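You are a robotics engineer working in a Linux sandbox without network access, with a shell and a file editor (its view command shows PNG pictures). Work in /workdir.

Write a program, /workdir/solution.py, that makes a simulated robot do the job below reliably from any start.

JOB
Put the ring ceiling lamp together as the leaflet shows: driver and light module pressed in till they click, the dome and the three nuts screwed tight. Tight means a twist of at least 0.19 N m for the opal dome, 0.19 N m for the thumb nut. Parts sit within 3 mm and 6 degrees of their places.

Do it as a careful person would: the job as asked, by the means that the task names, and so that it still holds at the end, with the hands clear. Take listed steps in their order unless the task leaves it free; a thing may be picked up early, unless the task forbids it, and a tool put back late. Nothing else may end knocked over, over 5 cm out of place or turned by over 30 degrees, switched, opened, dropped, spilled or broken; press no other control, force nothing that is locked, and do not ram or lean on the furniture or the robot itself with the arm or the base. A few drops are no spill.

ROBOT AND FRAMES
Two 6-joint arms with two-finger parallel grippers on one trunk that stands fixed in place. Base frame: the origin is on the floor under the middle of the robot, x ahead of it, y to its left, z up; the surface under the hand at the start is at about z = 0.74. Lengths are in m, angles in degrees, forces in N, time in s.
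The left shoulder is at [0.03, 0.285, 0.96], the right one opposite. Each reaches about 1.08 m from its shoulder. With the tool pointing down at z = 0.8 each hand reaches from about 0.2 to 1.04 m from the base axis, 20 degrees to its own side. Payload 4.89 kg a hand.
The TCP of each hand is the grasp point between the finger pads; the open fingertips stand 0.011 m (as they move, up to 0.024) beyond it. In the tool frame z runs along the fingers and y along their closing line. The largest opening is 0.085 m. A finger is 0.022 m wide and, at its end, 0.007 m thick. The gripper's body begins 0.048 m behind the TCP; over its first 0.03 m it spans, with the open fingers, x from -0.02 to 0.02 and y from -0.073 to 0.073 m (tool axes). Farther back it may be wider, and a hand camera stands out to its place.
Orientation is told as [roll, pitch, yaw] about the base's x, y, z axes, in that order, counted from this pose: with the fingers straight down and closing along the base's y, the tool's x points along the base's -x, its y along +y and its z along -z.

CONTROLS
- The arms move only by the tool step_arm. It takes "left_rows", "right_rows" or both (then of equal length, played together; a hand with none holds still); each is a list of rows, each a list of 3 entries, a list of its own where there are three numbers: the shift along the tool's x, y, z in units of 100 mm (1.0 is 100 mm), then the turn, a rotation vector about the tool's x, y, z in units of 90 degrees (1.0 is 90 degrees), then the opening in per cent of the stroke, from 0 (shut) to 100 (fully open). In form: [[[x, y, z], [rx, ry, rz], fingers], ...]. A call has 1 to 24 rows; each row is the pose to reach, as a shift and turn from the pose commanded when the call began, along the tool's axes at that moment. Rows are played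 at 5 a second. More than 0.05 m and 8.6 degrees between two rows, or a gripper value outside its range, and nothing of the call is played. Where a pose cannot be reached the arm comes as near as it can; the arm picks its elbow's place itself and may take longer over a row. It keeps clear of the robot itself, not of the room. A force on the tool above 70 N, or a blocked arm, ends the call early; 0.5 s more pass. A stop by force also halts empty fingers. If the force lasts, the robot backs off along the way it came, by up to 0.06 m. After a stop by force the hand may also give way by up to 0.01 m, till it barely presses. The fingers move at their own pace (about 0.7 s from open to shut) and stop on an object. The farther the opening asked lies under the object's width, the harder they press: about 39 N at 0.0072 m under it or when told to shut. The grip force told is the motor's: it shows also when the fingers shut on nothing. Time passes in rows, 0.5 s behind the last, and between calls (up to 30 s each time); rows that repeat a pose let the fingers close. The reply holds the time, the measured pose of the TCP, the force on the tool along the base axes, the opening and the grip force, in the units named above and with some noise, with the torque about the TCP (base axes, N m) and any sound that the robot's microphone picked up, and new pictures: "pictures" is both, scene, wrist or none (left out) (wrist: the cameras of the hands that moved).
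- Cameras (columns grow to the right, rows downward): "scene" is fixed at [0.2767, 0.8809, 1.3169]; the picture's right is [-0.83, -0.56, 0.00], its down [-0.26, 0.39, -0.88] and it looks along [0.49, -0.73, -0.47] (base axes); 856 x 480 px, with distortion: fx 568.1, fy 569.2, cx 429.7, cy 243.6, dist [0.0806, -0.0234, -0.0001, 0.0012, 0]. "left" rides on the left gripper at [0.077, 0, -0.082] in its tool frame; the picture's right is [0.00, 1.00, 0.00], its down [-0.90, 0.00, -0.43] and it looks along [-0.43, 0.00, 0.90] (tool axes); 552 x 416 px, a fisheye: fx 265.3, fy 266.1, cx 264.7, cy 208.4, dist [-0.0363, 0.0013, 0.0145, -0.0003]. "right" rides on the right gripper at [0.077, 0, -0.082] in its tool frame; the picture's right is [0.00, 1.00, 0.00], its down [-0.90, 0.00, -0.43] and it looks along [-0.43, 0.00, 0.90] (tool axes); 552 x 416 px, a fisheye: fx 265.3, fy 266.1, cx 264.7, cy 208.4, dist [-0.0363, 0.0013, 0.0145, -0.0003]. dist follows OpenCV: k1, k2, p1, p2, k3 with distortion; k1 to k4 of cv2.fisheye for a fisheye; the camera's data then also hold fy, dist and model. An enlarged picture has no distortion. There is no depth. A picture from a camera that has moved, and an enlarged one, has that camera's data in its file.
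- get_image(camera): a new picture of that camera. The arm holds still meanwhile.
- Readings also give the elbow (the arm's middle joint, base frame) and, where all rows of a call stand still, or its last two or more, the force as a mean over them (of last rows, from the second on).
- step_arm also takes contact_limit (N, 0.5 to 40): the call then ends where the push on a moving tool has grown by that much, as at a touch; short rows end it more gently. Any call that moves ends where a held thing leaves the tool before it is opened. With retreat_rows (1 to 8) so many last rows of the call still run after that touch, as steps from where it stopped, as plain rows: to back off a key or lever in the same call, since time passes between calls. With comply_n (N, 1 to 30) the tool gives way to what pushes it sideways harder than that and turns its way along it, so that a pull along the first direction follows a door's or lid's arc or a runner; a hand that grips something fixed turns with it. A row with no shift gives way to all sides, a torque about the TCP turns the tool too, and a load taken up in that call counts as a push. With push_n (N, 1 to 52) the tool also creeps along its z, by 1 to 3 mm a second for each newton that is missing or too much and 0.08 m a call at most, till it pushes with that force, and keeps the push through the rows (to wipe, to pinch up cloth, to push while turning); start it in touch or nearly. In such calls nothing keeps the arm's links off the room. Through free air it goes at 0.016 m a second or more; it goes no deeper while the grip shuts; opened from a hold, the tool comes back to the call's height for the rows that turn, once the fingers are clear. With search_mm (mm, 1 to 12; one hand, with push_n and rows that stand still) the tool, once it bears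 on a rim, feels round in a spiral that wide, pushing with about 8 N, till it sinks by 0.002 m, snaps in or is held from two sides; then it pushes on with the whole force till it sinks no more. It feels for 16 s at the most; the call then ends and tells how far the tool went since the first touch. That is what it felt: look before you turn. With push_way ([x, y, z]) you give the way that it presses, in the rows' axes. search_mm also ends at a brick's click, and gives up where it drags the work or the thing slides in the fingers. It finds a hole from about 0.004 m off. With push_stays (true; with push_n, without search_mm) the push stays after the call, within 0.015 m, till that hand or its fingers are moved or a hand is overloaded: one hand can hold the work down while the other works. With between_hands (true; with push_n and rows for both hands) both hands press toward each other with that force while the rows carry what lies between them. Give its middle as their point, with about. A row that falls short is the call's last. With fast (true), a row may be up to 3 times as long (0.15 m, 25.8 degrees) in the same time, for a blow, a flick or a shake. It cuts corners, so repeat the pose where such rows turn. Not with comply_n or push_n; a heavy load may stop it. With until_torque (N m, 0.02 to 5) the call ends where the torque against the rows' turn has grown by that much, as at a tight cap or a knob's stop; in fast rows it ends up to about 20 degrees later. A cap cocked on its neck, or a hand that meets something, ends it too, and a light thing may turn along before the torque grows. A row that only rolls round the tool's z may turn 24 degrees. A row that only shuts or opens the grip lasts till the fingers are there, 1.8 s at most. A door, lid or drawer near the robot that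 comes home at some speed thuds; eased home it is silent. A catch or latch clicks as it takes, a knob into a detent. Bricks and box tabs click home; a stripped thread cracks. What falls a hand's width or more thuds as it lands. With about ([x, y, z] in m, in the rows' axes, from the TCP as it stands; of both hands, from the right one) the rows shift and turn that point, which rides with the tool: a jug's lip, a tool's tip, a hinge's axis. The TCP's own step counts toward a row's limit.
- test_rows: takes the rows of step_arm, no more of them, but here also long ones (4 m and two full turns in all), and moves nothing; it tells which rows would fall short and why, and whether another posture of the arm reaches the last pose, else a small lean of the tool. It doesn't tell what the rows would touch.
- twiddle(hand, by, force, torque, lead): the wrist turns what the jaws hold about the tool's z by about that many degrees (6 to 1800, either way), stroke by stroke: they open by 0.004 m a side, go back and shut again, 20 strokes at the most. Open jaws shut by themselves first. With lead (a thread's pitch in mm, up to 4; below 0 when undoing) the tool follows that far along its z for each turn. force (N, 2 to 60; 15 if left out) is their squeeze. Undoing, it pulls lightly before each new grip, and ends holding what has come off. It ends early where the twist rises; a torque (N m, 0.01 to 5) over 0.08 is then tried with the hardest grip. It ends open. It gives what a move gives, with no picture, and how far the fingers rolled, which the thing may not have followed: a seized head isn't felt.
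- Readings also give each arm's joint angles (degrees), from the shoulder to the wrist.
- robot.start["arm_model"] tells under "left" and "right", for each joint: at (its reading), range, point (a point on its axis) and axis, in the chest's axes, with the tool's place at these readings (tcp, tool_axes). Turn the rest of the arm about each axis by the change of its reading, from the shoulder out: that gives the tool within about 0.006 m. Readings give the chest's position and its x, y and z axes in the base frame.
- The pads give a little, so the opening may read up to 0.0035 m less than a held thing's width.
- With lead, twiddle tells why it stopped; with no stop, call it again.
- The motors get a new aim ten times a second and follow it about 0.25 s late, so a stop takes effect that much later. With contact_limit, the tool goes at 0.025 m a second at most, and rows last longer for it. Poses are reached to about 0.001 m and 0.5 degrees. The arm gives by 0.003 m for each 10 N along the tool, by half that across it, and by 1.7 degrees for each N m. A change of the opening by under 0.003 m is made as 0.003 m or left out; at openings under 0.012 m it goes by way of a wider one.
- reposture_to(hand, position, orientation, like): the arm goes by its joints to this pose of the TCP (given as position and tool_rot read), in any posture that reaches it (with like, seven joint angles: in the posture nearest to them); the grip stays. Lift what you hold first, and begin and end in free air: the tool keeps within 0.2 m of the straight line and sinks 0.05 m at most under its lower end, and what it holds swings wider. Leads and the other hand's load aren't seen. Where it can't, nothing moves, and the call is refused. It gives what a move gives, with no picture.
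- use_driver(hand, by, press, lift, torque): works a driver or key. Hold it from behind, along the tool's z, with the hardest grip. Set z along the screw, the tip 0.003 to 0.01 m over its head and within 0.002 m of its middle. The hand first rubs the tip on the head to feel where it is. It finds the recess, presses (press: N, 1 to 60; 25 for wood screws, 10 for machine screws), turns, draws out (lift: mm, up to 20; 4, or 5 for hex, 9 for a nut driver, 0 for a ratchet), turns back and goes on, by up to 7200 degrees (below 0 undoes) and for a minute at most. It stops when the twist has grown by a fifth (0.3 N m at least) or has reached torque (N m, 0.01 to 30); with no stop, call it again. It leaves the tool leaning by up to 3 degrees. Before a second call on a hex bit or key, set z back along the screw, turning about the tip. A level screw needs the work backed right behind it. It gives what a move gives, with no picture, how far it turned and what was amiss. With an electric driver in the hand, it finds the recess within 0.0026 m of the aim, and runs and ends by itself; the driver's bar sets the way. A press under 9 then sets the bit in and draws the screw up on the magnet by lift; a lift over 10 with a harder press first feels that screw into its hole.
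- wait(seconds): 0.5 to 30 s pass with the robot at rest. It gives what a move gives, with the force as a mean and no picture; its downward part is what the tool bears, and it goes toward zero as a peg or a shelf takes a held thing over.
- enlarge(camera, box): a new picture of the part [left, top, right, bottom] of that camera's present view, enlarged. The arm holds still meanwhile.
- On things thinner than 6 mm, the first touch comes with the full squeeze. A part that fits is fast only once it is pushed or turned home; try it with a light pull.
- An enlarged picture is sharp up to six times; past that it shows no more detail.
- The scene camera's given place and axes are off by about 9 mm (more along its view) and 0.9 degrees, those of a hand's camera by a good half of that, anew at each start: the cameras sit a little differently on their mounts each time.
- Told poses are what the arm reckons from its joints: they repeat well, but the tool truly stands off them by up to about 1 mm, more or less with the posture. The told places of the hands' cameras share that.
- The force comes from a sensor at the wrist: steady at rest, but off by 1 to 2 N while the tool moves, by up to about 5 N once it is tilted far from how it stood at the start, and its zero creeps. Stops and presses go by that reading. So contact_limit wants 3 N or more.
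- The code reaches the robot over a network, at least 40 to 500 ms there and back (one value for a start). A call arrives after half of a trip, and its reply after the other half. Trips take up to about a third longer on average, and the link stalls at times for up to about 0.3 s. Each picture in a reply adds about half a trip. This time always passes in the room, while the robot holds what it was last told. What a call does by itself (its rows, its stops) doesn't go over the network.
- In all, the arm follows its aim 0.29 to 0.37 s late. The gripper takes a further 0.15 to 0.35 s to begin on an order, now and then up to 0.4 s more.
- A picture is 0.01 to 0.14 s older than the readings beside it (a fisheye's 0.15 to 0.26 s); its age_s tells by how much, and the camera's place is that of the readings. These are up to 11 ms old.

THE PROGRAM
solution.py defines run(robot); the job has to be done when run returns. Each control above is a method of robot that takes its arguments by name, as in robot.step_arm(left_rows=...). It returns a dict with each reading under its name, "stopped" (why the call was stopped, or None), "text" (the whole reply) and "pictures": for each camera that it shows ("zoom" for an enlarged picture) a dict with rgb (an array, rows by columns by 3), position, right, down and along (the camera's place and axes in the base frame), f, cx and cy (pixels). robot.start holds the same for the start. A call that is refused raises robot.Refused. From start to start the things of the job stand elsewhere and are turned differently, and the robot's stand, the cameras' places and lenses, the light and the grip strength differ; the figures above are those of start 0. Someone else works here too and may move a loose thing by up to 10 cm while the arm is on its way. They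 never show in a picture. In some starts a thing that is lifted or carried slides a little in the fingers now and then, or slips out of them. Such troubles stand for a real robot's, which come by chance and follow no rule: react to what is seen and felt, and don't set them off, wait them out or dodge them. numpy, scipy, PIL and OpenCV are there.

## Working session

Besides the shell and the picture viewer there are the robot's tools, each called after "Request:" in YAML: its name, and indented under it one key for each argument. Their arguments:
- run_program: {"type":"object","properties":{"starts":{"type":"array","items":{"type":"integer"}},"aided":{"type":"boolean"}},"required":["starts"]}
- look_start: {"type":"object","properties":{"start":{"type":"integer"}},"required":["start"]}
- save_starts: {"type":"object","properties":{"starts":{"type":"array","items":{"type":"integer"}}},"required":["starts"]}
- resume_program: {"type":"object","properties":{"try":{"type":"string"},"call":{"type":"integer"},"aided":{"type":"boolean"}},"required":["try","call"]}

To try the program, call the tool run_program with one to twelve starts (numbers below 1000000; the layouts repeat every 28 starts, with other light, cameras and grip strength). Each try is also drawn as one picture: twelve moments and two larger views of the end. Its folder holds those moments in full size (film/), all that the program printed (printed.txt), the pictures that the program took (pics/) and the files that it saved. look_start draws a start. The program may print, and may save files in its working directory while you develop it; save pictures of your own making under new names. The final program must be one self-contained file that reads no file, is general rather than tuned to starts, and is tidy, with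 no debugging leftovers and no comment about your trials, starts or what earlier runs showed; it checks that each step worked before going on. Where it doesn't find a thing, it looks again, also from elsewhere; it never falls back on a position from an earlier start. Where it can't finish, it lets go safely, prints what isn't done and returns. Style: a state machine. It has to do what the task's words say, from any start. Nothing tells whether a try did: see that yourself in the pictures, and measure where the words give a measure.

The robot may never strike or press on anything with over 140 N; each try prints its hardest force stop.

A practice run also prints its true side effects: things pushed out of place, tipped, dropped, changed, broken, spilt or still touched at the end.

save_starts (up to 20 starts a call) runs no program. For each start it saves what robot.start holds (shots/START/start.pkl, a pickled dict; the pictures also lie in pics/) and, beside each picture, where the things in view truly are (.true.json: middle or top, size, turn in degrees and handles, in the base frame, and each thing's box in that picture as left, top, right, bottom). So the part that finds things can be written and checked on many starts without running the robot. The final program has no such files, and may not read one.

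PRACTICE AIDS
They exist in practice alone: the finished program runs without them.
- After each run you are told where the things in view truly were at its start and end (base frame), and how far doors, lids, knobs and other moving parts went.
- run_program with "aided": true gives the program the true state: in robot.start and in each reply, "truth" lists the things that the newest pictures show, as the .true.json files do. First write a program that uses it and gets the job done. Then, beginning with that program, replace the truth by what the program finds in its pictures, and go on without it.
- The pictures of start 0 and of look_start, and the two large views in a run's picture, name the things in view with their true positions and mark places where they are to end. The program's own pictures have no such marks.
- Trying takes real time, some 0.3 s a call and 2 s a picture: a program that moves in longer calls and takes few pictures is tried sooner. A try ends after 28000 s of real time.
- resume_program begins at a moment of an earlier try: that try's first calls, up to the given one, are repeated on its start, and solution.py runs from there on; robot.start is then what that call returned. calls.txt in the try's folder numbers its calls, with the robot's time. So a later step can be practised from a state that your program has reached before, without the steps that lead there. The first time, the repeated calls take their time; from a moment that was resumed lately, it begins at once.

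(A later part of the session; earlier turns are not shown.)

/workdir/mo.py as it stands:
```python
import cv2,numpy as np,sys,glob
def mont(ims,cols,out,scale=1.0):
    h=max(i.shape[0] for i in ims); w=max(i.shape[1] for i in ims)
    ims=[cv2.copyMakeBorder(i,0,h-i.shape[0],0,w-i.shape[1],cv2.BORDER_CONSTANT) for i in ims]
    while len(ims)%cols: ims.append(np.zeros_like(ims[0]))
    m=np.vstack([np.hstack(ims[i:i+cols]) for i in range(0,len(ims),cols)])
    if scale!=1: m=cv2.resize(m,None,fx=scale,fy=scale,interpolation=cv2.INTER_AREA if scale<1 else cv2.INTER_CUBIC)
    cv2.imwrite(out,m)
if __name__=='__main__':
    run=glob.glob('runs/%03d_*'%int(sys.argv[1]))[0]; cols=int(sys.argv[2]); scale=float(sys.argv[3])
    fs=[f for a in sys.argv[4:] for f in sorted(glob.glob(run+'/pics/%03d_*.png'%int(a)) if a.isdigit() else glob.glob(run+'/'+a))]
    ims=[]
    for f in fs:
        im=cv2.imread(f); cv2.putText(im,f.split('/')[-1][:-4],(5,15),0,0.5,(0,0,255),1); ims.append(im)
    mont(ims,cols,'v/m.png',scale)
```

```bash
cd /workdir; cat src/c_view.py src/d_find.py; cat off.py
```

```text
# ---------------------------------------------------------------------------------------------
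# Pictures, and laying a shape over them
# ---------------------------------------------------------------------------------------------

def fingertip(opening):
    """How far the fingertips stand beyond the TCP."""
    return float(np.sqrt(0.0575 ** 2 - (opening / 2 - 0.0054) ** 2) - 0.0332)


def gripper_boxes(opening):
    """The gripper as boxes (lowest corner, highest corner) in the tool frame, fingers first."""
    tip, pad = fingertip(opening), opening / 2
    half = [((-0.011, pad, tip - 0.008), (0.011, pad + 0.008, tip)),
            ((-0.011, pad, tip - 0.038), (0.011, pad + 0.015, tip - 0.007)),
            ((-0.020, pad + 0.002, tip - 0.046), (0.020, pad + 0.017, tip - 0.036)),
            ((-0.020, 0.6 * pad, tip - 0.064), (0.020, pad + 0.034, tip - 0.044)),
            ((-0.020, 0.3 * pad, tip - 0.082), (0.020, 0.6 * pad + 0.051, tip - 0.064)),
            ((-0.020, 0.0, -0.105), (0.020, 0.074, tip - 0.082))]
    boxes = half + [((a[0], -b[1], a[2]), (b[0], -a[1], b[2])) for a, b in half]
    return np.array(boxes + [((-0.020, -0.030, -0.105), (0.020, 0.030, -0.048)),
                             ((-0.057, -0.040, -0.160), (0.040, 0.040, -0.082)),
                             ((0.040, -0.016, -0.127), (0.104, 0.016, -0.081))])


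def behind_boxes(points, eye, boxes):
    rays = (eye - points + 1e-12)[:, None]
    a, b = (boxes[:, 0] - points[:, None]) / rays, (boxes[:, 1] - points[:, None]) / rays
    return (np.maximum(np.minimum(a, b).max(2), 0) < np.minimum(np.maximum(a, b).min(2), 1)).any(1)


def behind_tubes(points, eye, tubes, grow):
    """Which points upright tubes (centre, inner and outer radius, foot, top) hide from the eye."""
    rays = eye - points + 1e-12
    hidden = np.zeros(len(points), bool)
    for centre, inner, outer, low, high in tubes:
        ends = (np.array([[low - grow], [high + grow]]) - points[:, 2]) / rays[:, 2]
        enter, leave = np.maximum(ends.min(0), 0), np.minimum(ends.max(0), 1)
        a = (points - centre + rays * enter[:, None])[:, :2]
        run = (rays * (leave - enter)[:, None])[:, :2]
        t = np.clip(-np.sum(a * run, 1) / (np.sum(run * run, 1) + 1e-18), 0, 1)
        nearest = np.linalg.norm(a + run * t[:, None], axis=1)
        farthest = np.maximum(np.linalg.norm(a, axis=1), np.linalg.norm(a + run, axis=1))
        hidden |= (leave > enter) & (nearest < outer + grow) & (farthest > inner - grow)
    return hidden


def suits(grey, brass, hue, channel, sign):
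    """How strongly these steps of brightness, yellowness and hue speak for an edge of the given kind."""
    plain = np.where(channel == BRASS, brass, grey)
    return np.where(channel == ANY, np.hypot(grey, 2.5 * hue), np.where(sign == 0, np.abs(plain), plain * sign))


class View:
    """A picture of a hand's camera, with the tool's pose and opening at that moment."""

    def __init__(self, picture, tool_position, opening, mount):
        axes = np.c_[picture["right"], picture["down"], picture["along"]]
        self.tool = Pose(tool_position, Rotation.from_matrix(axes @ CAMERA_AXES.T).as_matrix())
        self.camera = self.tool @ mount
        self.opening = opening
        self.focal = np.array([picture["f"], picture.get("fy", picture["f"])])
        self.centre = np.array([picture["cx"], picture["cy"]])
        self.fisheye = np.array(picture["dist"]) if picture.get("model") == "fisheye" else None
        self.rgb = np.asarray(picture["rgb"], np.float32)
        self.size = np.array(self.rgb.shape[1::-1])
        grey = self.rgb.mean(2)
        logs = np.log(cv2.GaussianBlur(self.rgb, (0, 0), 0.7) + 25)
        self.channels = [np.log(grey + 25), (self.rgb[..., :2].mean(2) - self.rgb[..., 2]) / 100,
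                         logs[..., :2].mean(2) - logs[..., 2]]
        self.cache = {}

    def project(self, points):
        local = self.camera.into(points)
        if self.fisheye is None:
            return local[..., :2] / np.maximum(local[..., 2:], 1e-3) * self.focal + self.centre
        off = np.linalg.norm(local[..., :2], axis=-1, keepdims=True) + 1e-12
        angle = np.arctan2(off, local[..., 2:])
        bent = angle * np.polyval(np.r_[self.fisheye[::-1], 1], angle ** 2)
        return local[..., :2] * bent / off * self.focal + self.centre

    def on_level(self, pixels, z):
        """Where the rays of these pixels meet the level z."""
        flat = (np.asarray(pixels, float) - self.centre) / self.focal
        if self.fisheye is not None:
            angle = bent = np.linalg.norm(flat, axis=-1, keepdims=True) + 1e-12
            for _ in range(8):
                angle = bent / np.polyval(np.r_[self.fisheye[::-1], 1], angle ** 2)
            flat = flat * np.tan(np.minimum(angle, 1.5)) / bent
        rays = np.concatenate([flat, np.ones_like(flat[..., :1])], -1) @ self.camera.R.T
        return self.camera.p + rays * (z - self.camera.p[2]) / np.minimum(rays[..., 2:], -1e-6)

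    def shows(self, points, others=()):
        """Which points lie in the picture, hidden neither by the gripper nor by other things."""
        pixels = self.project(points)
        seen = np.all((pixels > 4) & (pixels < self.size - 5), 1)
        seen &= unit(self.camera.into(points))[:, 2] > np.cos(np.radians(57))
        boxes = gripper_boxes(self.opening)[:-1] + np.array([[-0.001], [0.001]])
        seen &= ~behind_boxes(self.tool.into(points), self.tool.into(self.camera.p), boxes)
        for shape, pose in others:
            seen &= ~behind_tubes(pose.into(points), pose.into(self.camera.p), shape.tubes, 0.0008)
        return seen

    def edges(self, shape, pose, others=()):
        """The shape's visible edge points, their normals across the line of sight, and their kinds."""
        eye = pose.into(self.camera.p)
        rows = shape.edges(eye)
        rows = rows[~behind_tubes(rows[:, :3], eye, shape.blinds, -0.0004)]
        rows = rows[self.shows(pose.out(rows[:, :3]), others)]
        normals = unit(np.cross(rows[:, 3:6], rows[:, :3] - eye))
        normals *= np.sign(np.sum(normals * rows[:, 6:9], 1))[:, None]
        return pose.out(rows[:, :3]), normals @ pose.R.T, rows[:, 9:]

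    def slopes(self, pixels, kinds, blur):
        """How well each place along the rows of pixels (half a pixel apart) suits its kind of edge."""
        x, y = pixels[..., 0].astype(np.float32), pixels[..., 1].astype(np.float32)
        grey, brass, hue = (ndimage.gaussian_filter1d(
            cv2.remap(channel, x, y, cv2.INTER_LINEAR, borderMode=cv2.BORDER_REPLICATE),
            2 * blur, axis=1, order=1) * 5 * blur for channel in self.channels)
        return suits(grey, brass, hue, kinds[:, :1], kinds[:, 1:2])

    def gradients(self, blur):
        blur = round(2 * blur + 0.4) / 2
        if blur not in self.cache:
            smooth = [cv2.GaussianBlur(channel, (0, 0), blur) for channel in self.channels]
            self.cache[blur] = [np.dstack(np.gradient(channel)[::-1]) * np.float32(2.5 * blur) for channel in smooth]
        return self.cache[blur]

    def match(self, shape, pose, others, window):
        """Seeks the picture's edge within `window` of each of the shape's edge points.

        Gives the points, their normals, how far along these the edges lie, the size of a pixel
        there, and whether an edge was found.
        """
        points, normals, kinds = self.edges(shape, pose, others)
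        if not len(points):
            return points, normals, np.zeros(0), np.zeros(0), np.zeros(0, bool)
        pixel = 1e-4 / np.linalg.norm(self.project(points + 1e-4 * normals) - self.project(points), axis=1)
        span = np.maximum(window, 2 * pixel)
        reach = int(np.max(2 * span / pixel)) + 7
        offsets = np.arange(-reach, reach + 1) * pixel[:, None] / 2
        slope = self.slopes(self.project(points[:, None] + offsets[..., None] * normals[:, None]), kinds, 0.9)
        peaks = (slope >= np.roll(slope, 1, 1)) & (slope > np.roll(slope, -1, 1)) & (np.abs(offsets) < span[:, None])
        merit = np.where(peaks, np.maximum(slope, 0) * (1 - 0.7 * (offsets / span[:, None]) ** 2), 0)
        rows, best = np.arange(len(points)), np.clip(merit.argmax(1), 1, 2 * reach - 1)
        before, top, after = (slope[rows, best + k] for k in (-1, 0, 1))
        shift = offsets[rows, best] + pixel * (before - after) / np.minimum(4 * (before - 2 * top + after), -1e-9)
        return points, normals, shift, pixel, merit[rows, best] > 0.035


def robust_weights(shift, pixel, found, window):
    noise = np.hypot(0.35 * pixel, 0.00008)
    return found / noise ** 2 / (1 + (shift / np.maximum(2 * noise, window / 2.5)) ** 2) ** 2


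class Fit:
    """A shape's pose as the pictures show it, and the share of its edges that lie where they should."""

    def __init__(self, shape, pose, share, count, spread):
        self.shape, self.pose, self.share, self.count, self.spread = shape, pose, share, count, spread


NARROW = (0.003, 0.002, 0.0015, 0.001, 0.0007)     # how far from the shape an edge is sought, round by round
WIDE = (0.005, 0.004) + NARROW


def fit(views, shape, pose, play, others=(), frame=None, windows=NARROW):
    """Moves the shape until its edges lie on those of the pictures.

    `play` tells how far it may be from `pose`: three shifts and three turns along the axes of `frame`.
    """
    frame = np.eye(3) if frame is None else frame
    stiffness = 1 / np.r_[play[:3], np.radians(play[3:])] ** 2
    moved = np.zeros(6)
    for window in windows:
        matches = [view.match(shape, pose, others, window) for view in views]
        points, normals, shift, pixel, found = (np.concatenate(column) for column in zip(*matches))
        levers = np.c_[normals @ frame, np.cross(points - pose.p, normals) @ frame]
        step = np.zeros(6)
        for _ in range(4):
            weights = robust_weights(shift - levers @ step, pixel, found, window) / 8
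            normal = levers.T @ (levers * weights[:, None]) + np.diag(stiffness)
            step = np.linalg.solve(normal, levers.T @ (weights * shift) - stiffness * moved)
        moved += step
        pose = Pose(pose.p + frame @ step[:3], turn(np.degrees(frame @ step[3:])) @ pose.R)
    good = found & (np.abs(shift - levers @ step) < np.maximum(0.9 * pixel, 0.0004))
    return Fit(shape, pose, good.sum() / max(len(good), 12), len(good), np.sqrt(np.diag(np.linalg.inv(normal))))


def agreement(view, shape, pose, shifts, others=(), keyed=False, blur=0.0012):
    """For each shift of the shape, how well the picture's edges follow its own, from 0 to 1."""
    points, normals, kinds = view.edges(shape, pose, others)
    if keyed:
        points, normals, kinds = (column[kinds[:, 2] > 0] for column in (points, normals, kinds))
    if len(points) < 6:
        return np.zeros(len(shifts))
    pixels = view.project(points + shifts[:, None]).astype(np.float32)
    across = view.project(points + 1e-4 * normals) - view.project(points)
    gradients = view.gradients(np.clip(blur * 1e4 * np.median(np.linalg.norm(across, axis=1)), 0.8, 6))
    grey, brass, hue = (np.sum(cv2.remap(gradient, pixels, None, cv2.INTER_LINEAR) * unit(across), -1)
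                        for gradient in gradients)
    return np.clip(suits(grey, brass, hue, kinds[:, 0], kinds[:, 1]) / 0.3, -0.3, 1).mean(1)


def sweep(view, shape, poses, shifts, others=(), blur=0.0012):
    """Of all the poses, each shifted in all these ways, the one that suits the picture best."""
    scores = np.array([agreement(view, shape, pose, shifts, others, blur=blur) for pose in poses])
    pose, shift = np.unravel_index(scores.argmax(), scores.shape)
    return poses[pose].shifted(shifts[shift])


def best_turn(view, shape, pose, others=()):
    """The shape turned about its axis so that its keyed edges suit the picture best."""
    def best_of(poses, blur):
        return max(poses, key=lambda turned: agreement(view, shape, turned, np.zeros((1, 3)), others, True, blur)[0])

    pose = best_of([pose.turned(angle * UP) for angle in np.arange(0.0, shape.period, 2.0)], 0.0015)
    return best_of([pose.turned(angle * UP) for angle in np.arange(-2.0, 2.1, 0.5)], 0.001)


def spot(view, shape, pose, reach, others=(), turned=True, rise=0.0003):
    """The fit of a shape that stands within `reach` of the pose, maybe `turned` in any way about its axis."""
    def turns():
        return [pose.turned(angle * UP) for angle in np.arange(0.0, max(shape.period * (turned > shape.wheel), 1), 7.5)]

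    if reach > 0.02:
        pose, reach = sweep(view, shape, turns(), lattice(reach, 0.003), others, 0.003), 0.006
    pose = sweep(view, shape, turns(), lattice(reach, 0.0012), others)
    if turned and shape.wheel:
        pose = best_turn(view, shape, pose, others)
    return fit([view], shape, pose, [0.003, 0.003, rise, 300 * rise, 300 * rise, 3.0], others)


def clip_turn(view, pose, others=()):
    """The canopy's pose, or that a third of a turn either way if the picture plainly shows its clip there."""
    def score(angle):
        return agreement(view, Clip(), pose.turned(angle * UP), MIDDLE[None], others, blur=0.0006)[0]

    return pose.turned(max((0.0, 120.0, -120.0), key=lambda angle: score(angle) - 0.2 * bool(angle)) * UP)


def mismarked(view, found):
    """Whether the fit has the part's label or hole on a blank patch, or its blank face on a marked one."""
    part, pose = found.shape.part, found.pose @ found.shape.frame
    side = unit(pose.into(view.camera.p))[2]
    if part.marks is None or abs(side) < 0.3:
        return False
    patch = lattice(1.0, 0.05) * part.marks + part.height * (side > 0) * UP
    grey = ndimage.map_coordinates(view.channels[0], view.project(pose.out(patch)).T[::-1], order=1, mode="nearest")
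    fine, coarse = (ndimage.gaussian_filter(grey.reshape(41, 41), blur) for blur in (1.0, 4.0))
    return (np.std(fine - coarse) > 0.055) != (side * part.marks[2] > 0)


def identify(view, shapes, place, reach, others):
    """The best fit at a place among these parts, be they upright or tipped over."""
    fits = [spot(view, shape, Pose(place), reach, others) for shape in shapes]
    fits += [spot(view, shape, Pose(place), reach, others) for shape in TIPPED if shape.part in shapes]
    return max(fits, key=lambda found: found.share + 0.06 * (found.shape in shapes) - 0.3 * mismarked(view, found))


def spot_held(view, shape, held):
    """The fit of a gripped part, which may have slid between the pads or tipped about their line."""
    tool = view.tool
    play, windows = [0.002, 0.001, 0.002, 1.0, 1.5, 1.5], NARROW
    if shape.wheel:
        play, windows = [0.002, 0.002, 0.006, 3.0, 3.0, 1.5], WIDE
    pads = tool.out([0.0, 0.0, fingertip(view.opening) - PAD])
    poses = [(tool @ held).turned(angle * tool.R[:, 1], pads) for angle in np.arange(-21.0, 22.0, 3.0 / (1 + shape.wheel))]
    slid = sweep(view, shape, poses, lattice(0.0144, 0.0012, tool.R.T[::2]))
    kept, slid = (fit([view], shape, pose, play, frame=tool.R, windows=windows) for pose in (tool @ held, slid))
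    return slid if slid.share > kept.share + 0.05 else kept


def first_sight(view, shape, pose, mount):
    """Tries places of the camera along its view; gives the one from which the thing fits best, and that fit."""
    tries = []
    for depth in np.arange(-0.03, 0.031, 0.006):
        view.camera = view.tool @ mount @ Pose(depth * UP)
        tries.append((mount @ Pose(depth * UP), spot(view, shape, pose, 0.04, rise=0.001)))
    return max(tries, key=lambda tried: tried[1].share)


def calibrate(views, shape, pose, mount):
    """Finds where the camera sits on the hand, from views of one thing taken with the hand turned differently.

    Gives the camera's pose in the tool frame and the thing's fit.
    """
    stiffness = 1 / np.r_[[0.008] * 3, np.radians([0.8] * 3), 0.02, 0.02, 0.0001, np.radians([0.1, 0.1, 5.0])] ** 2
    poses = []
    for view in views:
        view.camera = view.tool @ mount
        seen = spot(view, shape, pose, 0.04, turned=False).pose
        poses.append(fit([view], shape, seen, [0.006, 0.006, 0.012, 1, 1, 3], windows=WIDE).pose)
    moved = np.zeros(12)
    for window in (0.001, 0.002, 0.001, 0.0007):
        rows = []
        for view, seen in zip(views, poses):
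            points, normals, shift, pixel, found = view.match(shape, seen, (), min(window, 0.001))
            own = seen.into(points)
            rows.append((own, view.camera.into(points + normals * shift[:, None]), normals @ view.camera.R, pixel,
                         robust_weights(shift, pixel, found, 0.001)))
        for _ in range(4):
            normal, pull = np.diag(stiffness), -stiffness * moved
            for view, (own, edge, normals, pixel, weights) in zip(views, rows):
                camera = view.tool @ mount
                points, outward = pose.out(own), normals @ camera.R.T
                shift = np.sum((edge - camera.into(points)) * normals, 1)
                levers = np.c_[-normals, -np.cross(edge, normals), outward, np.cross(points - pose.p, outward)]
                normal = normal + levers.T @ (levers * weights[:, None]) / 8
                pull = pull + levers.T @ (weights * shift) / 8
            step = np.linalg.solve(normal, pull)
            moved += step
            mount = mount @ Pose(step[:3], turn(np.degrees(step[3:6])))
            pose = Pose(pose.p + step[6:9], turn(np.degrees(step[9:])) @ pose.R)
        poses = [pose] * len(views)
        for view in views:
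            view.camera = view.tool @ mount
    return mount, fit(views, shape, pose, [0.001] * 3 + [0.01, 0.01, 1], windows=(0.001, 0.0007))


# ---------------------------------------------------------------------------------------------
# Finding things on the table
# ---------------------------------------------------------------------------------------------

CELL = 0.0025
GRID = np.dstack(np.meshgrid(np.arange(0.2, 1.3, CELL), np.arange(-0.8, 0.9, CELL), [0.0], indexing="ij"))


def cells_of(points):
    """The grid's (column, row) of these points, as OpenCV draws them."""
    return ((np.asarray(points)[..., :2] - GRID[0, 0, :2]) / CELL)[..., ::-1]


def hull_mask(points):
    hull = cv2.convexHull(np.round(16 * cells_of(points)).astype(np.int32))
    return cv2.fillConvexPoly(np.zeros(GRID.shape[:2], np.uint8), hull, 1, shift=4) > 0


def ring_mean(mask, inner, outer):
    """For each cell, the mask's mean over a ring around it."""
    line_up = np.arange(-int(outer / CELL), int(outer / CELL) + 1) * CELL
    radius = np.hypot(line_up[:, None], line_up)
    kernel = ((radius >= inner) & (radius <= outer)).astype(np.float32)
    return cv2.filter2D(mask.astype(np.float32), -1, kernel / kernel.sum(), borderType=cv2.BORDER_CONSTANT)


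class Thing:
    """A part on the table. Its shape and turn are a guess until a close look has made them `sure`."""

    def __init__(self, shape, pose, quality, sure=False):
        self.shape, self.pose, self.quality, self.sure = shape, pose, quality, sure
        self.failed_looks = 0

    def __iter__(self):
        return iter((self.shape, self.pose))

    def may_be(self, shape):
        if self.sure or self.shape.wheel or shape.wheel:
            return self.shape.part is shape
        return self.shape.colour == shape.colour

    def is_at(self, other):
        """Whether this sighting and the other are of the same thing."""
        if self.shape.wheel or other.shape.wheel:
            return self.shape is other.shape
        return self.shape.colour == other.shape.colour and apart(self.pose.p, other.pose.p) < 0.015 + self.shape.radius


class Chart:
    """A picture as a map of the table: which cells are in sight, and which dark, brass, white or bare."""

    def __init__(self, view, table):
        self.view, self.table, self.level = view, table, table + 0.012
        coarse = np.dstack(np.meshgrid(np.arange(1.5, view.size[0], 4), np.arange(1.5, view.size[1], 4)))
        clear = view.shows(view.on_level(coarse, self.level).reshape(-1, 3)).reshape(coarse.shape[:2])
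        clear = cv2.resize(ndimage.binary_erosion(clear).astype(np.float32), tuple(view.size.tolist()))
        logs = np.log(cv2.GaussianBlur(view.rgb, (0, 0), 0.9) + 8)
        grey, hue = logs.mean(2), logs[..., :2].mean(2) - logs[..., 2]
        grey -= np.percentile(grey[clear > 0.5], 70)
        hue -= np.percentile(hue[(clear > 0.5) & (np.abs(grey) < 0.25)], 62)
        pixels = view.project(GRID + self.level * UP).astype(np.float32)
        clear, grey, hue = (cv2.remap(image, pixels, None, cv2.INTER_LINEAR) for image in (clear, grey, hue))
        self.seen = clear > 0.5
        self.brass = self.seen & (hue > 0.3)
        self.dark = self.seen & (grey < -0.62) & ~self.brass
        plain = self.seen & ~self.dark & ~self.brass & (hue > -0.032)
        grey -= ring_mean(grey * plain, 0.0, 0.06) / np.maximum(ring_mean(plain, 0.0, 0.06), 0.05)
        self.bare = plain & (grey < 0.17)
        self.white = self.seen & ~(self.dark | self.brass | self.bare)
        self.open = ndimage.binary_opening(self.bare, iterations=3)
        wide = ndimage.binary_erosion(self.bare, iterations=6)
        self.top = hull_mask(GRID[wide]) if wide.any() else wide

    def cast(self, points, z=None):
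        """The points as the camera sees them against the level z, which is the chart's own if left out."""
        eye = self.view.camera.p
        return eye + (points - eye) * ((z or self.level) - eye[2]) / (points[..., 2:] - eye[2])

    def shadow(self, shape, pose, count=None):
        """The cells that the thing's tubes cover."""
        mask = np.zeros(GRID.shape[:2], bool)
        for centre, inner, outer, low, high in shape.tubes[:count]:
            ends = [self.cast(pose.out(centre + lathe([(inner, z)], 24))) for z in (low, high)]
            hole = hull_mask(ends[0]) & hull_mask(ends[1]) if inner > 0.03 else False
            body = hull_mask(self.cast(pose.out(centre + lathe([(outer, low), (outer, high)], 24))))
            mask |= body & np.logical_not(hole)
        return mask

    def lacks(self, thing):
        """Whether the table is plainly bare where the thing should be."""
        radius = thing.shape.radius - 0.006 if thing.shape.wheel else 0.004
        cells = cells_of(self.cast(thing.pose.out(lathe([(radius, thing.shape.face)], 24))))
        filled = ndimage.binary_dilation(~self.bare, iterations=3 if thing.sure else 7)
        return np.mean(ndimage.map_coordinates(~filled, cells.T[::-1], order=0)) > 0.4

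    def wheel(self, shape, free):
        """The canopy, the plate or a ring, if the free cells show it."""
        eye = self.view.camera.p
        radius = shape.radius * (eye[2] - self.level) / (eye[2] - self.table - shape.face)

        def share(mask, inner, outer):
            return ring_mean(mask & free, inner, outer) / np.maximum(ring_mean(self.seen & free, inner, outer), 0.6)

        rim = share(~self.bare & self.seen, radius - 0.009, radius - 0.003)
        around = share(self.bare, radius + 0.016, radius + 0.024)
        if shape is PLATE:
            inside = np.minimum(share(self.dark, 0.045, 0.075), 3 * share(self.brass, 0.0, 0.035))
        elif shape is CANOPY:
            inside = share(~self.bare & self.seen, 0.0, 0.075) - 8 * share(self.brass, 0.0, 0.05)
        else:
            inside = share(self.bare, radius - 0.05, radius - 0.03) + 0.25
        dark = share(self.dark, radius - 0.012, radius)
        score = np.minimum(np.minimum(rim, inside), np.minimum(around + 0.3, dark + 0.45)) + 0.3 * (rim + around + dark)
        if np.max(score * self.top) < 1.35:
            return []
        best = np.unravel_index(np.argmax(score * self.top), score.shape)
        place = self.cast(GRID[best] + self.level * UP, self.table + shape.face) - shape.face * UP
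        return [Thing(shape, Pose(place), score[best] - np.linalg.norm(place - eye))]

    def blobs(self, shapes, free):
        """The small things among the free cells, each with the shape whose outline suits it best."""
        sheet = ring_mean(ring_mean(self.open, 0.0, 0.042) < 0.02, 0.0, 0.046) > 1e-4
        free = free & self.top
        spotted = self.brass & (ring_mean(self.white, 0.0, 0.02) > 0.3)
        white = ndimage.binary_fill_holes(ndimage.binary_closing((self.white | spotted) & free, iterations=2))
        white = ndimage.binary_opening(white, iterations=3) & free
        joined = ndimage.binary_dilation(white & sheet, iterations=2)
        white &= ~sheet
        things = []
        for colour, mask in ((GREY, white), (BRASS, self.brass & free & ~white)):
            labels, count = ndimage.label(mask)
            for label in range(1, count + 1):
                blob = labels == label
                if not (0.0006, 0.00015)[colour] < blob.sum() * CELL ** 2 < 0.008:
                    continue
                border = ndimage.binary_dilation(blob, iterations=5) & ~ndimage.binary_dilation(blob, iterations=2)
                if self.bare[border].mean() > 0.5 and self.open[border].mean() > 0.25:
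                    guesses = [self.outline(shape, angle, blob) for shape in shapes if shape.colour == colour
                               for angle in (range(0, 180, 15) if shape is DRIVER else [0])]
                    for thing in sorted(guesses, key=lambda guess: guess.quality)[-1:]:
                        thing.quality -= 0.5 * joined[blob].any()
                        things.append(thing)
        return things

    def outline(self, shape, angle, blob):
        """The shape put where the blob is; its quality tells how well the two cover each other."""
        middle = GRID[blob].mean(0)
        pose = Pose(middle + self.table * UP, spin(angle))
        for _ in range(2):
            mask = hull_mask(self.cast(pose.out(shape.cloud)))
            pose = pose.shifted(middle - GRID[mask].mean(0)) if mask.any() else pose
        mask = hull_mask(self.cast(pose.out(shape.cloud)))
        spotted = shape.colour == GREY and self.brass[blob].any()
        cover = np.sum(mask & blob) / np.sum(mask | blob) - 2.5 * np.sum(blob & ~mask) / np.sum(blob)
        cover -= 0.3 * (spotted != (shape is MODULE))
        return Thing(shape, pose, cover - np.linalg.norm(pose.p - self.view.camera.p))

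    def things(self, shapes, known=()):
        """The things of these shapes that the chart shows, besides the known ones."""
        free = np.ones(GRID.shape[:2], bool)
        for shape, pose in known:
            free &= ~ndimage.binary_dilation(self.shadow(shape, pose), iterations=2)
        wheels = [thing for shape in shapes if shape.wheel for thing in self.wheel(shape, free)]
        for shape, pose in wheels:
            free &= ~ndimage.binary_dilation(self.shadow(shape, pose, 1), iterations=3)
        return wheels + self.blobs([shape for shape in shapes if not shape.wheel], free)
from solution import *
import pickle,json,time,sys,collections,glob
from mo import mont
NAMES={'canopy':'lamp canopy','driver':'lamp driver','cover plate':'cover plate','light module':'light module','dome':'opal dome','small ring':'small light ring','large ring':'large light ring','sleeve':'spacer sleeve','nut':'thumb nut'}
ALLS=[CANOPY,DRIVER,PLATE,MODULE,DOME,SLEEVE,NUT,SMALL_RING,LARGE_RING]
def load(d):
    axes=d['tool'][1]@CAMERA_AXES
    pic=dict(rgb=d['rgb'],right=axes[:,0],down=axes[:,1],along=axes[:,2],f=d['focal'][0],fy=d['focal'][1],cx=d['centre'][0],cy=d['centre'][1])
    if d['fisheye'] is not None: pic.update(model='fisheye',dist=d['fisheye'])
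    v=View(pic,d['tool'][0],d['opening'],Pose(CAMERA_AT,CAMERA_AXES)); v.camera=Pose(*d['camera']); return v
def paint(ch):
    im=np.zeros(ch.seen.shape+(3,),np.uint8); im[ch.bare]=(120,150,160); im[ch.dark]=(60,30,30); im[ch.white]=255; im[ch.brass]=(0,180,255); return im
import os
def views(run):
    """call -> dict with rgb loaded lazily"""
    vs=pickle.load(open('runs/%s/views.pkl'%run,'rb'))
    fs=sorted((f for f in glob.glob('runs/%s/pics/*.png'%run) if int(os.path.basename(f).split('_')[0])>0),key=lambda f:int(os.path.basename(f).split('_')[0]))
    fs=fs[len(fs)-len(vs):]
    for d,f in zip(vs,fs): d['file']=f
    return {d['call']:d for d in vs}
def vload(d):
    d=dict(d); d['rgb']=cv2.imread(d['file'])[:,:,::-1]; return load(d)
def rough(view,found):
    part, pose = found.shape.part, found.pose @ found.shape.frame
    side = unit(pose.into(view.camera.p))[2]
    if part.marks is None or abs(side) < 0.3: return np.nan
    patch = lattice(1.0, 0.05) * part.marks + part.height * (side > 0) * UP
    grey = ndimage.map_coordinates(view.channels[0], view.project(pose.out(patch)).T[::-1], order=1, mode="nearest")
    fine, coarse = (ndimage.gaussian_filter(grey.reshape(41, 41), blur) for blur in (1.0, 4.0))
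    return round(float(np.std(fine-coarse)),3)
def thaw(run,call):
    """a Job from a checkpoint, without a robot"""
    import zlib,re,solution as S
    src=open('dev/trace.py').read(); ns=dict(vars(S)); exec(src[src.index('_SH=dict'):src.index('def run(robot)')],ns)
    cp=pickle.load(open('runs/%s/cp.pkl'%run,'rb')); name,frozen=pickle.loads(zlib.decompress(cp[call]))
    job=ns['_thaw'](frozen,{}); start=pickle.load(open('runs/%s/start.pkl'%run,'rb'))
    for h in (job.left,job.right):
        h.reply=dict(start); h.reply[h.name+'_position']=h.aim.p; h.reply[h.name+'_tool_rot']=Rotation.from_matrix(h.aim.R@DOWN).as_euler('xyz',degrees=True)
    return job
def plan_view(job,out='v/m.png'):
    b=job.bench; im=np.zeros(GRID.shape[:2]+(3,),np.uint8); im[b.beyond<0]=(120,150,160); im[b.top]=(150,180,190)
    for t in b.others():
        for c,i,o,lo,hi in t.shape.tubes:
            u=cells_of(t.pose.out(c)); cv2.circle(im,tuple((u*16).astype(int)),int(o/CELL*16),(0,0,255) if t.sure else (255,0,0),1,cv2.LINE_AA,4)
    cv2.imwrite(out,cv2.resize(im[::-1,::-1],None,fx=1.5,fy=1.5))
```

```bash
cd /workdir; for s in 1 5 10; do echo == $s; grep -n "^X" runs/027_start$s/log.txt; done; awk '/X dropped dome/{f=1} f' runs/027_start1/log.txt | cut -c1-230 | head -50
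```

```text
== 1
18:X dropped driver
69:X dropped light module
122:X dropped dome
== 5
18:X dropped driver
90:X no tilt
122:X dropped dome
== 10
18:X dropped driver
79:X dropped light module
122:X dropped dome
X dropped dome
c276 t432 cpu44 RECOVER dome w0.0
c282 t443 cpu44 INSPECT dome w85.2
     f049 pic285 spot lamp (692.4 139.3 740.0 l-0.0,0.0 y-90.7) sh 0.81 n 357
     lamp (692.7 139.5 740.0 l0.0,0.0 y-90.9)
c285 t447 cpu44 CHOOSE dome w85.2
c285 t447 cpu44 LOOK dome w85.2 [dome (609.6 -47.0 740.0 l0.0,0.0 y0.0)]
     f050 pic289 identify dome on its head (611.6 -47.3 739.1 l-0.0,-0.0 y-0.5) sh 1.00 n 90 next 
c289 t450 cpu45 PICK dome w85.2
     grasp ('left', '(607.0 -39.2 771.2 l-33.1,-18.7 y-60.5)', 0.058, True, 'roll -32 stretch 0.480')
     f051 pic293 spot dome on its head (611.6 -47.5 739.5 l-0.0,-0.0 y-1.3) sh 0.92 n 90
     f052 pic302 spot_held dome on its head (610.2 -46.7 785.0 l1.7,2.4 y-0.5) sh 0.83 n 58 held (12.5 -0.7 29.6 l1.4,40.8 y-60.5)
c302 t469 cpu46 SET_DOWN dome w57.6
     REFUSED step_arm row 5 steps farther than a row can; nothing moved
c303 t469 cpu46 RECOVER dome w57.6
c305 t475 cpu46 SET_DOWN dome w57.6
     REFUSED step_arm row 1 steps farther than a row can; nothing moved
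c306 t475 cpu46 RECOVER dome w57.6
c308 t477 cpu46 SET_DOWN dome w57.6
     REFUSED step_arm row 1 steps farther than a row can; nothing moved
c309 t477 cpu46 RECOVER dome w57.6
c311 t479 cpu46 SET_DOWN dome w57.6
     REFUSED step_arm row 1 steps farther than a row can; nothing moved
c312 t479 cpu46 RECOVER dome w57.6
c314 t481 cpu46 SET_DOWN dome w57.6
     REFUSED step_arm row 1 steps farther than a row can; nothing moved
c315 t481 cpu46 RECOVER dome w57.6
c316 t482 cpu46 SET_DOWN dome w57.6
     REFUSED step_arm row 1 steps farther than a row can; nothing moved
c317 t482 cpu46 RECOVER dome w57.6
c318 t484 cpu46 SET_DOWN dome w57.6
     REFUSED step_arm row 1 steps farther than a row can; nothing moved
c319 t484 cpu46 RECOVER dome w57.6
c320 t485 cpu46 SET_DOWN dome w57.6
     REFUSED step_arm row 1 steps farther than a row can; nothing moved
c321 t485 cpu46 FINISH dome w57.6
     REFUSED step_arm row 1 steps farther than a row can; nothing moved
```

```bash
cd /workdir; for s in 5 10; do echo == $s; awk '/X dropped dome/{f=1} f' runs/027_start$s/log.txt | cut -c1-230 | head -16 | tail -12; done; echo == 7;  awk '/X dropped light/{f=1} f' runs/027_start7/log.txt | cut -c1-210 | head -90
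```

```text
== 5
     lamp (783.5 29.0 740.0 l0.0,0.0 y-92.7)
c288 t458 cpu46 CHOOSE dome w85.1
c288 t458 cpu46 LOOK dome w85.1 [dome (761.7 243.8 740.0 l0.0,0.0 y0.0)]
     f051 pic292 identify dome on its head (765.4 246.4 739.5 l0.0,-0.0 y0.8) sh 1.00 n 90 next 
c292 t462 cpu47 PICK dome w85.1
     grasp ('left', '(756.0 246.3 771.5 l0.5,-38.0 y0.8)', 0.058, True, 'roll 5 stretch 0.485')
     f052 pic296 spot dome on its head (765.6 246.2 739.5 l-0.0,-0.1 y1.0) sh 1.00 n 90
     f053 pic305 spot_held dome on its head (765.8 245.6 784.4 l-0.7,2.4 y1.5) sh 0.84 n 56 held (11.9 -0.0 31.4 l0.8,40.4 y-1.2)
c305 t479 cpu47 SET_DOWN dome w57.6
     f054 pic309 spot_held dome on its side (740.3 259.1 759.6 l0.3,-0.5 y120.8) sh 0.88 n 60 held (-23.1 0.7 35.3 l-0.6,-49.5 y0.2)
     c312 l con4 p[733.5, 270.1, 779.8] F[1.2, 0.8, 0.5] T[-0.04, 0.11, -0.05] w57.6 g32 row 8: CONTACT 
c314 t495 cpu48 CHOOSE dome w74.9
== 10
     lamp (700.1 172.1 740.0 l0.0,0.0 y96.2)
c299 t478 cpu43 CHOOSE dome w85.1
c299 t478 cpu43 LOOK dome w85.1 [dome (597.6 -5.2 740.0 l0.0,0.0 y0.0)]
     f051 pic303 identify dome on its head (600.2 -5.3 739.3 l-0.0,-0.0 y0.6) sh 1.00 n 90 next 
c303 t482 cpu44 PICK dome w85.1
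     grasp ('left', '(590.8 -5.4 771.3 l0.4,-38.0 y0.6)', 0.058, True, 'roll 30 stretch 0.477')
     f052 pic307 spot dome on its head (600.0 -5.2 739.5 l-0.0,-0.0 y-0.8) sh 0.98 n 90
     f053 pic316 spot_held dome on its head (599.3 -5.3 784.4 l-0.4,2.3 y-0.8) sh 0.82 n 56 held (12.0 -0.1 29.7 l0.3,40.3 y1.4)
c316 t500 cpu44 SET_DOWN dome w58.1
     f054 pic320 spot_held dome on its side (579.9 -41.0 760.2 l-1.1,0.8 y59.9) sh 0.88 n 58 held (-22.5 -0.9 34.1 l1.5,-48.4 y-0.1)
     c323 l con4 p[585.4, -31.1, 778.9] F[0.0, 1.2, 2.0] T[0.08, -0.04, 0.03] w58.1 g27 row 9: CONTACT 
c325 t516 cpu44 CHOOSE dome w74.0
== 7
X dropped light module
c291 t511 cpu52 RECOVER light module w0.0
c297 t522 cpu52 INSPECT light module w85.3
     f052 pic300 spot lamp (765.6 113.0 740.0 l-0.0,0.0 y-87.5) sh 0.84 n 261
     lamp (765.6 113.1 740.0 l0.0,0.0 y-87.5)
c300 t527 cpu52 CHOOSE light module w85.3
c300 t527 cpu52 LOOK light module w85.3 [light module (799.0 -121.5 740.0 l0.0,0.0 y0.0)]
     f053 pic304 identify light module on its head (798.0 -119.5 739.9 l-0.0,-0.0 y0.3) sh 0.70 n 60 next 
c304 t531 cpu54 CHOOSE light module w85.3
c304 t531 cpu54 LOOK light module w85.3 [dome (947.7 29.1 740.0 l0.0,0.0 y0.0)]
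     f054 pic308 identify dome (940.9 31.5 739.8 l0.0,0.0 y-0.2) sh 1.00 n 90 next 
c308 t537 cpu56 CHOOSE light module w85.3
c308 t537 cpu56 LOOK light module w85.3 [light module (798.4 -122.4 740.0 l0.0,0.0 y0.0)]
     f055 pic312 identify light module on its head (797.8 -120.0 739.8 l0.0,-0.0 y0.2) sh 0.80 n 60 next 
c312 t543 cpu58 PICK light module w85.3
     grasp ('left', '(787.9 -114.3 767.8 l-18.9,-33.0 y-29.8)', 0.04, True, 'roll -1 stretch 0.669')
     f056 pic316 spot light module on its head (798.6 -119.6 739.4 l0.0,0.0 y0.3) sh 0.77 n 60
     f057 pic325 spot_held light module on its head (798.7 -119.6 785.3 l0.4,0.2 y0.2) sh 1.00 n 33 held (7.1 0.3 28.3 l-0.4,38.4 y-30.0)
c325 t563 cpu58 SET_DOWN light module w39.6
     f058 pic329 spot_held light module on its side (580.3 -40.1 761.8 l-1.0,0.1 y89.8) sh 0.76 n 33 held (-15.0 0.2 31.0 l-0.1,-50.7 y0.5)
     c332 l con4 p[580.4, -25.4, 772.9] F[-2.4, 0.1, 0.7] T[-0.12, -0.21, 0.25] w39.6 g26 row 7: CONTACT 
c334 t580 cpu58 CHOOSE light module w56.5
c334 t580 cpu58 LOOK light module w56.5 [light module on its side (580.0 -40.0 740.0 l0.0,0.0 y89.9)]
     f059 pic339 identify light module on its side (582.4 -39.7 740.0 l0.0,0.0 y-90.3) sh 0.38 n 60 next 
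     f060 pic339 spot light module on its side (572.1 -40.4 740.0 l0.0,0.0 y90.3) sh 0.84 n 116
c339 t586 cpu60 PICK light module w85.3
X flipped
     grasp ('left', '(572.0 -27.0 774.5 l-38.0,-0.2 y-89.7)', 0.04, True, 'roll -67 stretch 0.481')
     f061 pic343 spot light module on its side (572.5 -40.5 739.6 l-0.0,-0.0 y-89.6) sh 0.46 n 116
c343 t595 cpu60 LOOK light module w60.5 [light module on its side (572.1 -40.4 740.0 l-0.0,-0.0 y-89.7)]
     f062 pic348 identify light module on its side (582.7 -39.8 740.0 l0.0,-0.0 y-90.4) sh 0.40 n 60 next 
c348 t602 cpu62 CHOOSE light module w85.3
c348 t602 cpu62 SURVEY light module w85.3
     things small ring(657,388 q1.4) driver(1024,237 q-0.6) large ring(734,-302 q1.4) driver(1025,95 q-0.7) nut(536,65 q0.6) nut(951,-49 q0.5) sleeve(825,-13 q0.5) dome(941,32 q0.5) nut(930,-154 q0.5) light mod
c360 t624 cpu64 CHOOSE light module w85.3
c360 t624 cpu64 LOOK light module w85.3 [dome (940.9 31.5 739.8 l0.0,0.0 y-0.2)]
     f063 pic364 identify dome (941.0 31.5 739.9 l0.0,0.0 y-0.5) sh 0.99 n 90 next 
c364 t629 cpu65 CHOOSE light module w85.3
c364 t629 cpu65 LOOK light module w85.3 [light module on its side (572.1 -40.4 740.0 l-0.0,-0.0 y-89.7)]
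     f064 pic368 identify light module on its side (575.6 -36.3 740.0 l0.0,0.0 y171.3) sh 0.33 n 60 next 
c368 t635 cpu67 CHOOSE light module w85.3
c368 t635 cpu67 LOOK light module w85.3 [light module on its side (572.1 -40.4 740.0 l-0.0,-0.0 y-89.7)]
     f065 pic372 identify light module on its side (582.5 -39.3 740.0 l0.0,0.0 y-89.1) sh 0.47 n 60 next 
c372 t641 cpu68 CHOOSE light module w85.3
c372 t641 cpu68 SURVEY light module w85.3
     things driver(1024,237 q-0.6) driver(1025,95 q-0.7) nut(536,65 q0.6) nut(951,-49 q0.5) sleeve(825,-13 q0.5) dome(941,32 q0.5) nut(930,-154 q0.5) light module on its side(572,-40 q0.2) sleeve(581,208 q0.4) 
c400 t694 cpu72 CHOOSE light module w85.3
c400 t694 cpu72 LOOK light module w85.3 [dome (941.0 31.5 739.9 l0.0,0.0 y-0.5)]
     f066 pic406 identify dome (941.0 31.9 739.9 l0.0,0.0 y-0.5) sh 0.99 n 90 next 
c406 t706 cpu74 CHOOSE light module w85.3
c406 t706 cpu74 LOOK light module w85.3 [light module on its side (572.1 -40.4 740.0 l-0.0,-0.0 y-89.7)]
     f067 pic410 identify light module on its side (575.9 -35.6 740.0 l0.0,0.0 y174.7) sh 0.48 n 60 next 
c410 t712 cpu75 CHOOSE light module w85.3
c410 t712 cpu75 LOOK light module w85.3 [dome (1018.6 239.7 740.0 l0.0,0.0 y0.0)]
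     f068 pic414 identify light module on its side (1033.2 255.2 740.0 l0.0,0.0 y179.8) sh 0.42 n 60 next 
c414 t719 cpu76 CHOOSE light module w85.3
c414 t719 cpu76 LOOK light module w85.3 [dome (1014.0 81.8 740.0 l0.0,0.0 y0.0)]
     f069 pic418 identify dome on its head (1029.7 89.1 740.0 l-0.0,0.0 y-0.1) sh 0.43 n 90 next 
c418 t724 cpu77 CHOOSE light module w85.3
c418 t724 cpu77 LOOK light module w85.3 [dome (1002.1 -104.4 740.0 l0.0,0.0 y0.0)]
     f070 pic422 identify dome on its side (1015.3 -107.6 740.0 l0.0,0.0 y-87.2) sh 0.38 n 80 next 
c422 t730 cpu79 CHOOSE light module w85.3
c422 t730 cpu79 LOOK light module w85.3 [dome (1193.7 175.8 740.0 l0.0,0.0 y0.0)]
     f071 pic426 identify dome (1184.3 189.8 740.0 l-0.0,0.0 y-0.1) sh 0.44 n 90 next 
c426 t736 cpu80 CHOOSE light module w85.3
c426 t736 cpu80 LOOK light module w85.3 [light module (1256.0 -68.1 740.0 l0.0,0.0 y0.0)]
     f072 pic430 identify dome (1251.3 -56.1 740.0 l0.0,0.0 y0.2) sh 0.32 n 90 next 
c430 t742 cpu81 CHOOSE light module w85.3
c430 t742 cpu81 LOOK light module w85.3 [light module (1117.8 158.1 740.0 l0.0,0.0 y0.0)]
     f073 pic434 identify dome on its side (1134.5 161.2 740.1 l0.0,-0.0 y91.9) sh 0.49 n 90 next 
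c434 t747 cpu83 CHOOSE light module w85.3
c434 t747 cpu83 LOOK light module w85.3 [light module (1246.9 -4.9 740.0 l0.0,0.0 y0.0)]
c437 t752 cpu83 CHOOSE light module w85.3
c437 t752 cpu83 LOOK light module w85.3 [light module (1177.1 246.1 740.0 l0.0,0.0 y0.0)]
     f074 pic441 identify dome (1179.4 231.2 739.9 l-0.0,0.0 y0.3) sh 0.34 n 90 next 
c441 t756 cpu85 CHOOSE light module w85.3
c441 t756 cpu85 LOOK light module w85.3 [dome (1067.0 270.1 740.0 l0.0,0.0 y0.0)]
     f075 pic445 identify dome (1050.6 254.1 740.0 l-0.0,0.0 y1.0) sh 0.32 n 90 next 
c445 t761 cpu86 CHOOSE light module w85.3
c445 t761 cpu86 LOOK light module w85.3 [dome (1026.7 176.8 740.0 l0.0,0.0 y0.0)]
     f076 pic449 identify dome on its head (1037.6 193.7 740.0 l-0.0,0.0 y1.4) sh 0.44 n 90 next 
c449 t766 cpu88 CHOOSE light module w85.3
c449 t766 cpu88 LOOK light module w85.3 [dome (1143.0 10.9 740.0 l0.0,0.0 y0.0)]
c452 t771 cpu88 CHOOSE light module w85.3
c452 t771 cpu88 LOOK light module w85.3 [dome (1191.6 -133.9 740.0 l0.0,0.0 y0.0)]
     f077 pic456 identify light module on its side (1177.7 -118.5 740.0 l0.0,0.0 y110.0) sh 0.35 n 60 next 
c456 t775 cpu90 CHOOSE light module w85.3
c456 t775 cpu90 LOOK light module w85.3 [dome (1183.6 141.2 740.0 l0.0,0.0 y0.0)]
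     f078 pic460 identify dome (1186.5 153.2 740.0 l-0.0,-0.0 y0.2) sh 0.41 n 90 next 
c460 t780 cpu92 CHOOSE light module w85.3
```

```bash
cd /workdir; python -c "
from mo import mont
import cv2
mont([cv2.imread('runs/027_start7/f%03d.jpg'%k) for k in (53,55,59,60,62,64)],3,'v/m.png')"; for s in 5 10; do echo == $s; awk '/X dropped dome/{f=1} f' runs/027_start$s/log.txt | cut -c1-230 | head -34 | tail -18; done
```

```text
== 5
c314 t495 cpu48 LOOK dome w74.9 [dome on its side (740.0 260.0 740.0 l0.0,0.0 y122.1)]
c318 t503 cpu48 CHOOSE dome w85.1
c318 t503 cpu48 LOOK dome w85.1 [dome (768.0 215.1 740.0 l0.0,0.0 y0.0)]
     f055 pic322 identify dome on its head (760.8 221.1 739.3 l0.0,-0.0 y-0.7) sh 1.00 n 90 next 
c322 t506 cpu49 PICK dome w85.1
     grasp ('left', '(751.4 221.2 771.3 l-0.5,-38.0 y-0.7)', 0.058, True, 'roll 5 stretch 0.487')
     f056 pic326 spot dome on its head (760.7 221.2 739.4 l-0.0,-0.1 y0.1) sh 0.98 n 90
     f057 pic333 spot_held dome on its head (762.2 221.7 784.1 l-0.2,2.7 y0.3) sh 0.88 n 56 held (11.0 0.3 32.2 l0.4,40.6 y-1.1)
c333 t522 cpu50 SET_DOWN dome w57.6
     f058 pic337 spot_held dome on its side (741.0 259.0 762.3 l-1.3,-0.2 y120.7) sh 0.93 n 55 held (-22.4 0.5 35.1 l-1.5,-48.2 y-1.1)
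     c340 l con4 p[734.4, 269.0, 780.0] F[1.0, 0.9, 1.2] T[-0.04, 0.11, -0.03] w57.6 g32 row 8: CONTACT 
c342 t538 cpu50 CHOOSE dome w74.9
c342 t538 cpu50 LOOK dome w74.9 [dome on its side (740.0 260.0 740.0 l0.0,0.0 y120.5)]
c346 t545 cpu50 CHOOSE dome w85.1
c346 t545 cpu50 LOOK dome w85.1 [dome (772.4 205.0 740.0 l0.0,0.0 y0.0)]
     f059 pic350 identify dome on its head (764.1 212.4 739.3 l-0.0,-0.0 y-0.2) sh 1.00 n 90 next dome 0.51
c350 t548 cpu51 PICK dome w85.1
     grasp ('left', '(754.7 212.4 771.3 l-0.1,-38.0 y-0.2)', 0.058, True, 'roll 6 stretch 0.494')
== 10
c325 t516 cpu44 LOOK dome w74.0 [dome on its side (580.0 -40.0 740.0 l0.0,0.0 y59.6)]
c329 t522 cpu45 CHOOSE dome w85.1
c329 t522 cpu45 LOOK dome w85.1 [dome (559.5 -91.3 740.0 l0.0,0.0 y0.0)]
     f055 pic333 identify dome on its head (557.6 -82.2 739.2 l-0.0,-0.0 y-1.1) sh 1.00 n 90 next 
c333 t525 cpu46 PICK dome w85.1
     grasp ('left', '(549.6 -77.3 771.2 l-19.6,-32.5 y-31.1)', 0.058, True, 'roll 4 stretch 0.465')
     f056 pic337 spot dome on its head (557.7 -81.9 739.4 l-0.0,-0.0 y-1.2) sh 0.94 n 90
     f057 pic344 spot_held dome on its head (557.2 -82.0 782.6 l3.7,7.2 y-1.1) sh 0.95 n 58 held (13.6 -0.4 32.5 l0.5,46.0 y-29.9)
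c344 t541 cpu46 SET_DOWN dome w58.1
     f058 pic348 spot_held dome on its side (560.3 -59.5 758.4 l1.4,-1.6 y58.9) sh 0.80 n 70 held (-22.8 0.0 40.5 l0.8,-45.8 y0.2)
c353 t558 cpu46 CHOOSE dome w74.7
c353 t558 cpu46 LOOK dome w74.7 [dome on its side (560.0 -60.0 740.0 l0.0,0.0 y59.3)]
     f059 pic358 identify dome on its side (544.2 -76.7 740.0 l-0.0,0.0 y-99.2) sh 0.38 n 90 next 
     f060 pic358 spot dome on its side (562.8 -56.2 740.0 l-0.0,0.0 y58.2) sh 0.17 n 90
c358 t564 cpu48 CHOOSE dome w84.7
c358 t564 cpu48 LOOK dome w84.7 [dome on its side (560.0 -60.0 740.0 l0.0,0.0 y59.3)]
     f061 pic362 identify dome on its head (540.9 -93.7 739.1 l-0.0,-0.0 y-0.5) sh 1.00 n 90 next 
c362 t569 cpu49 PICK dome w84.7
```

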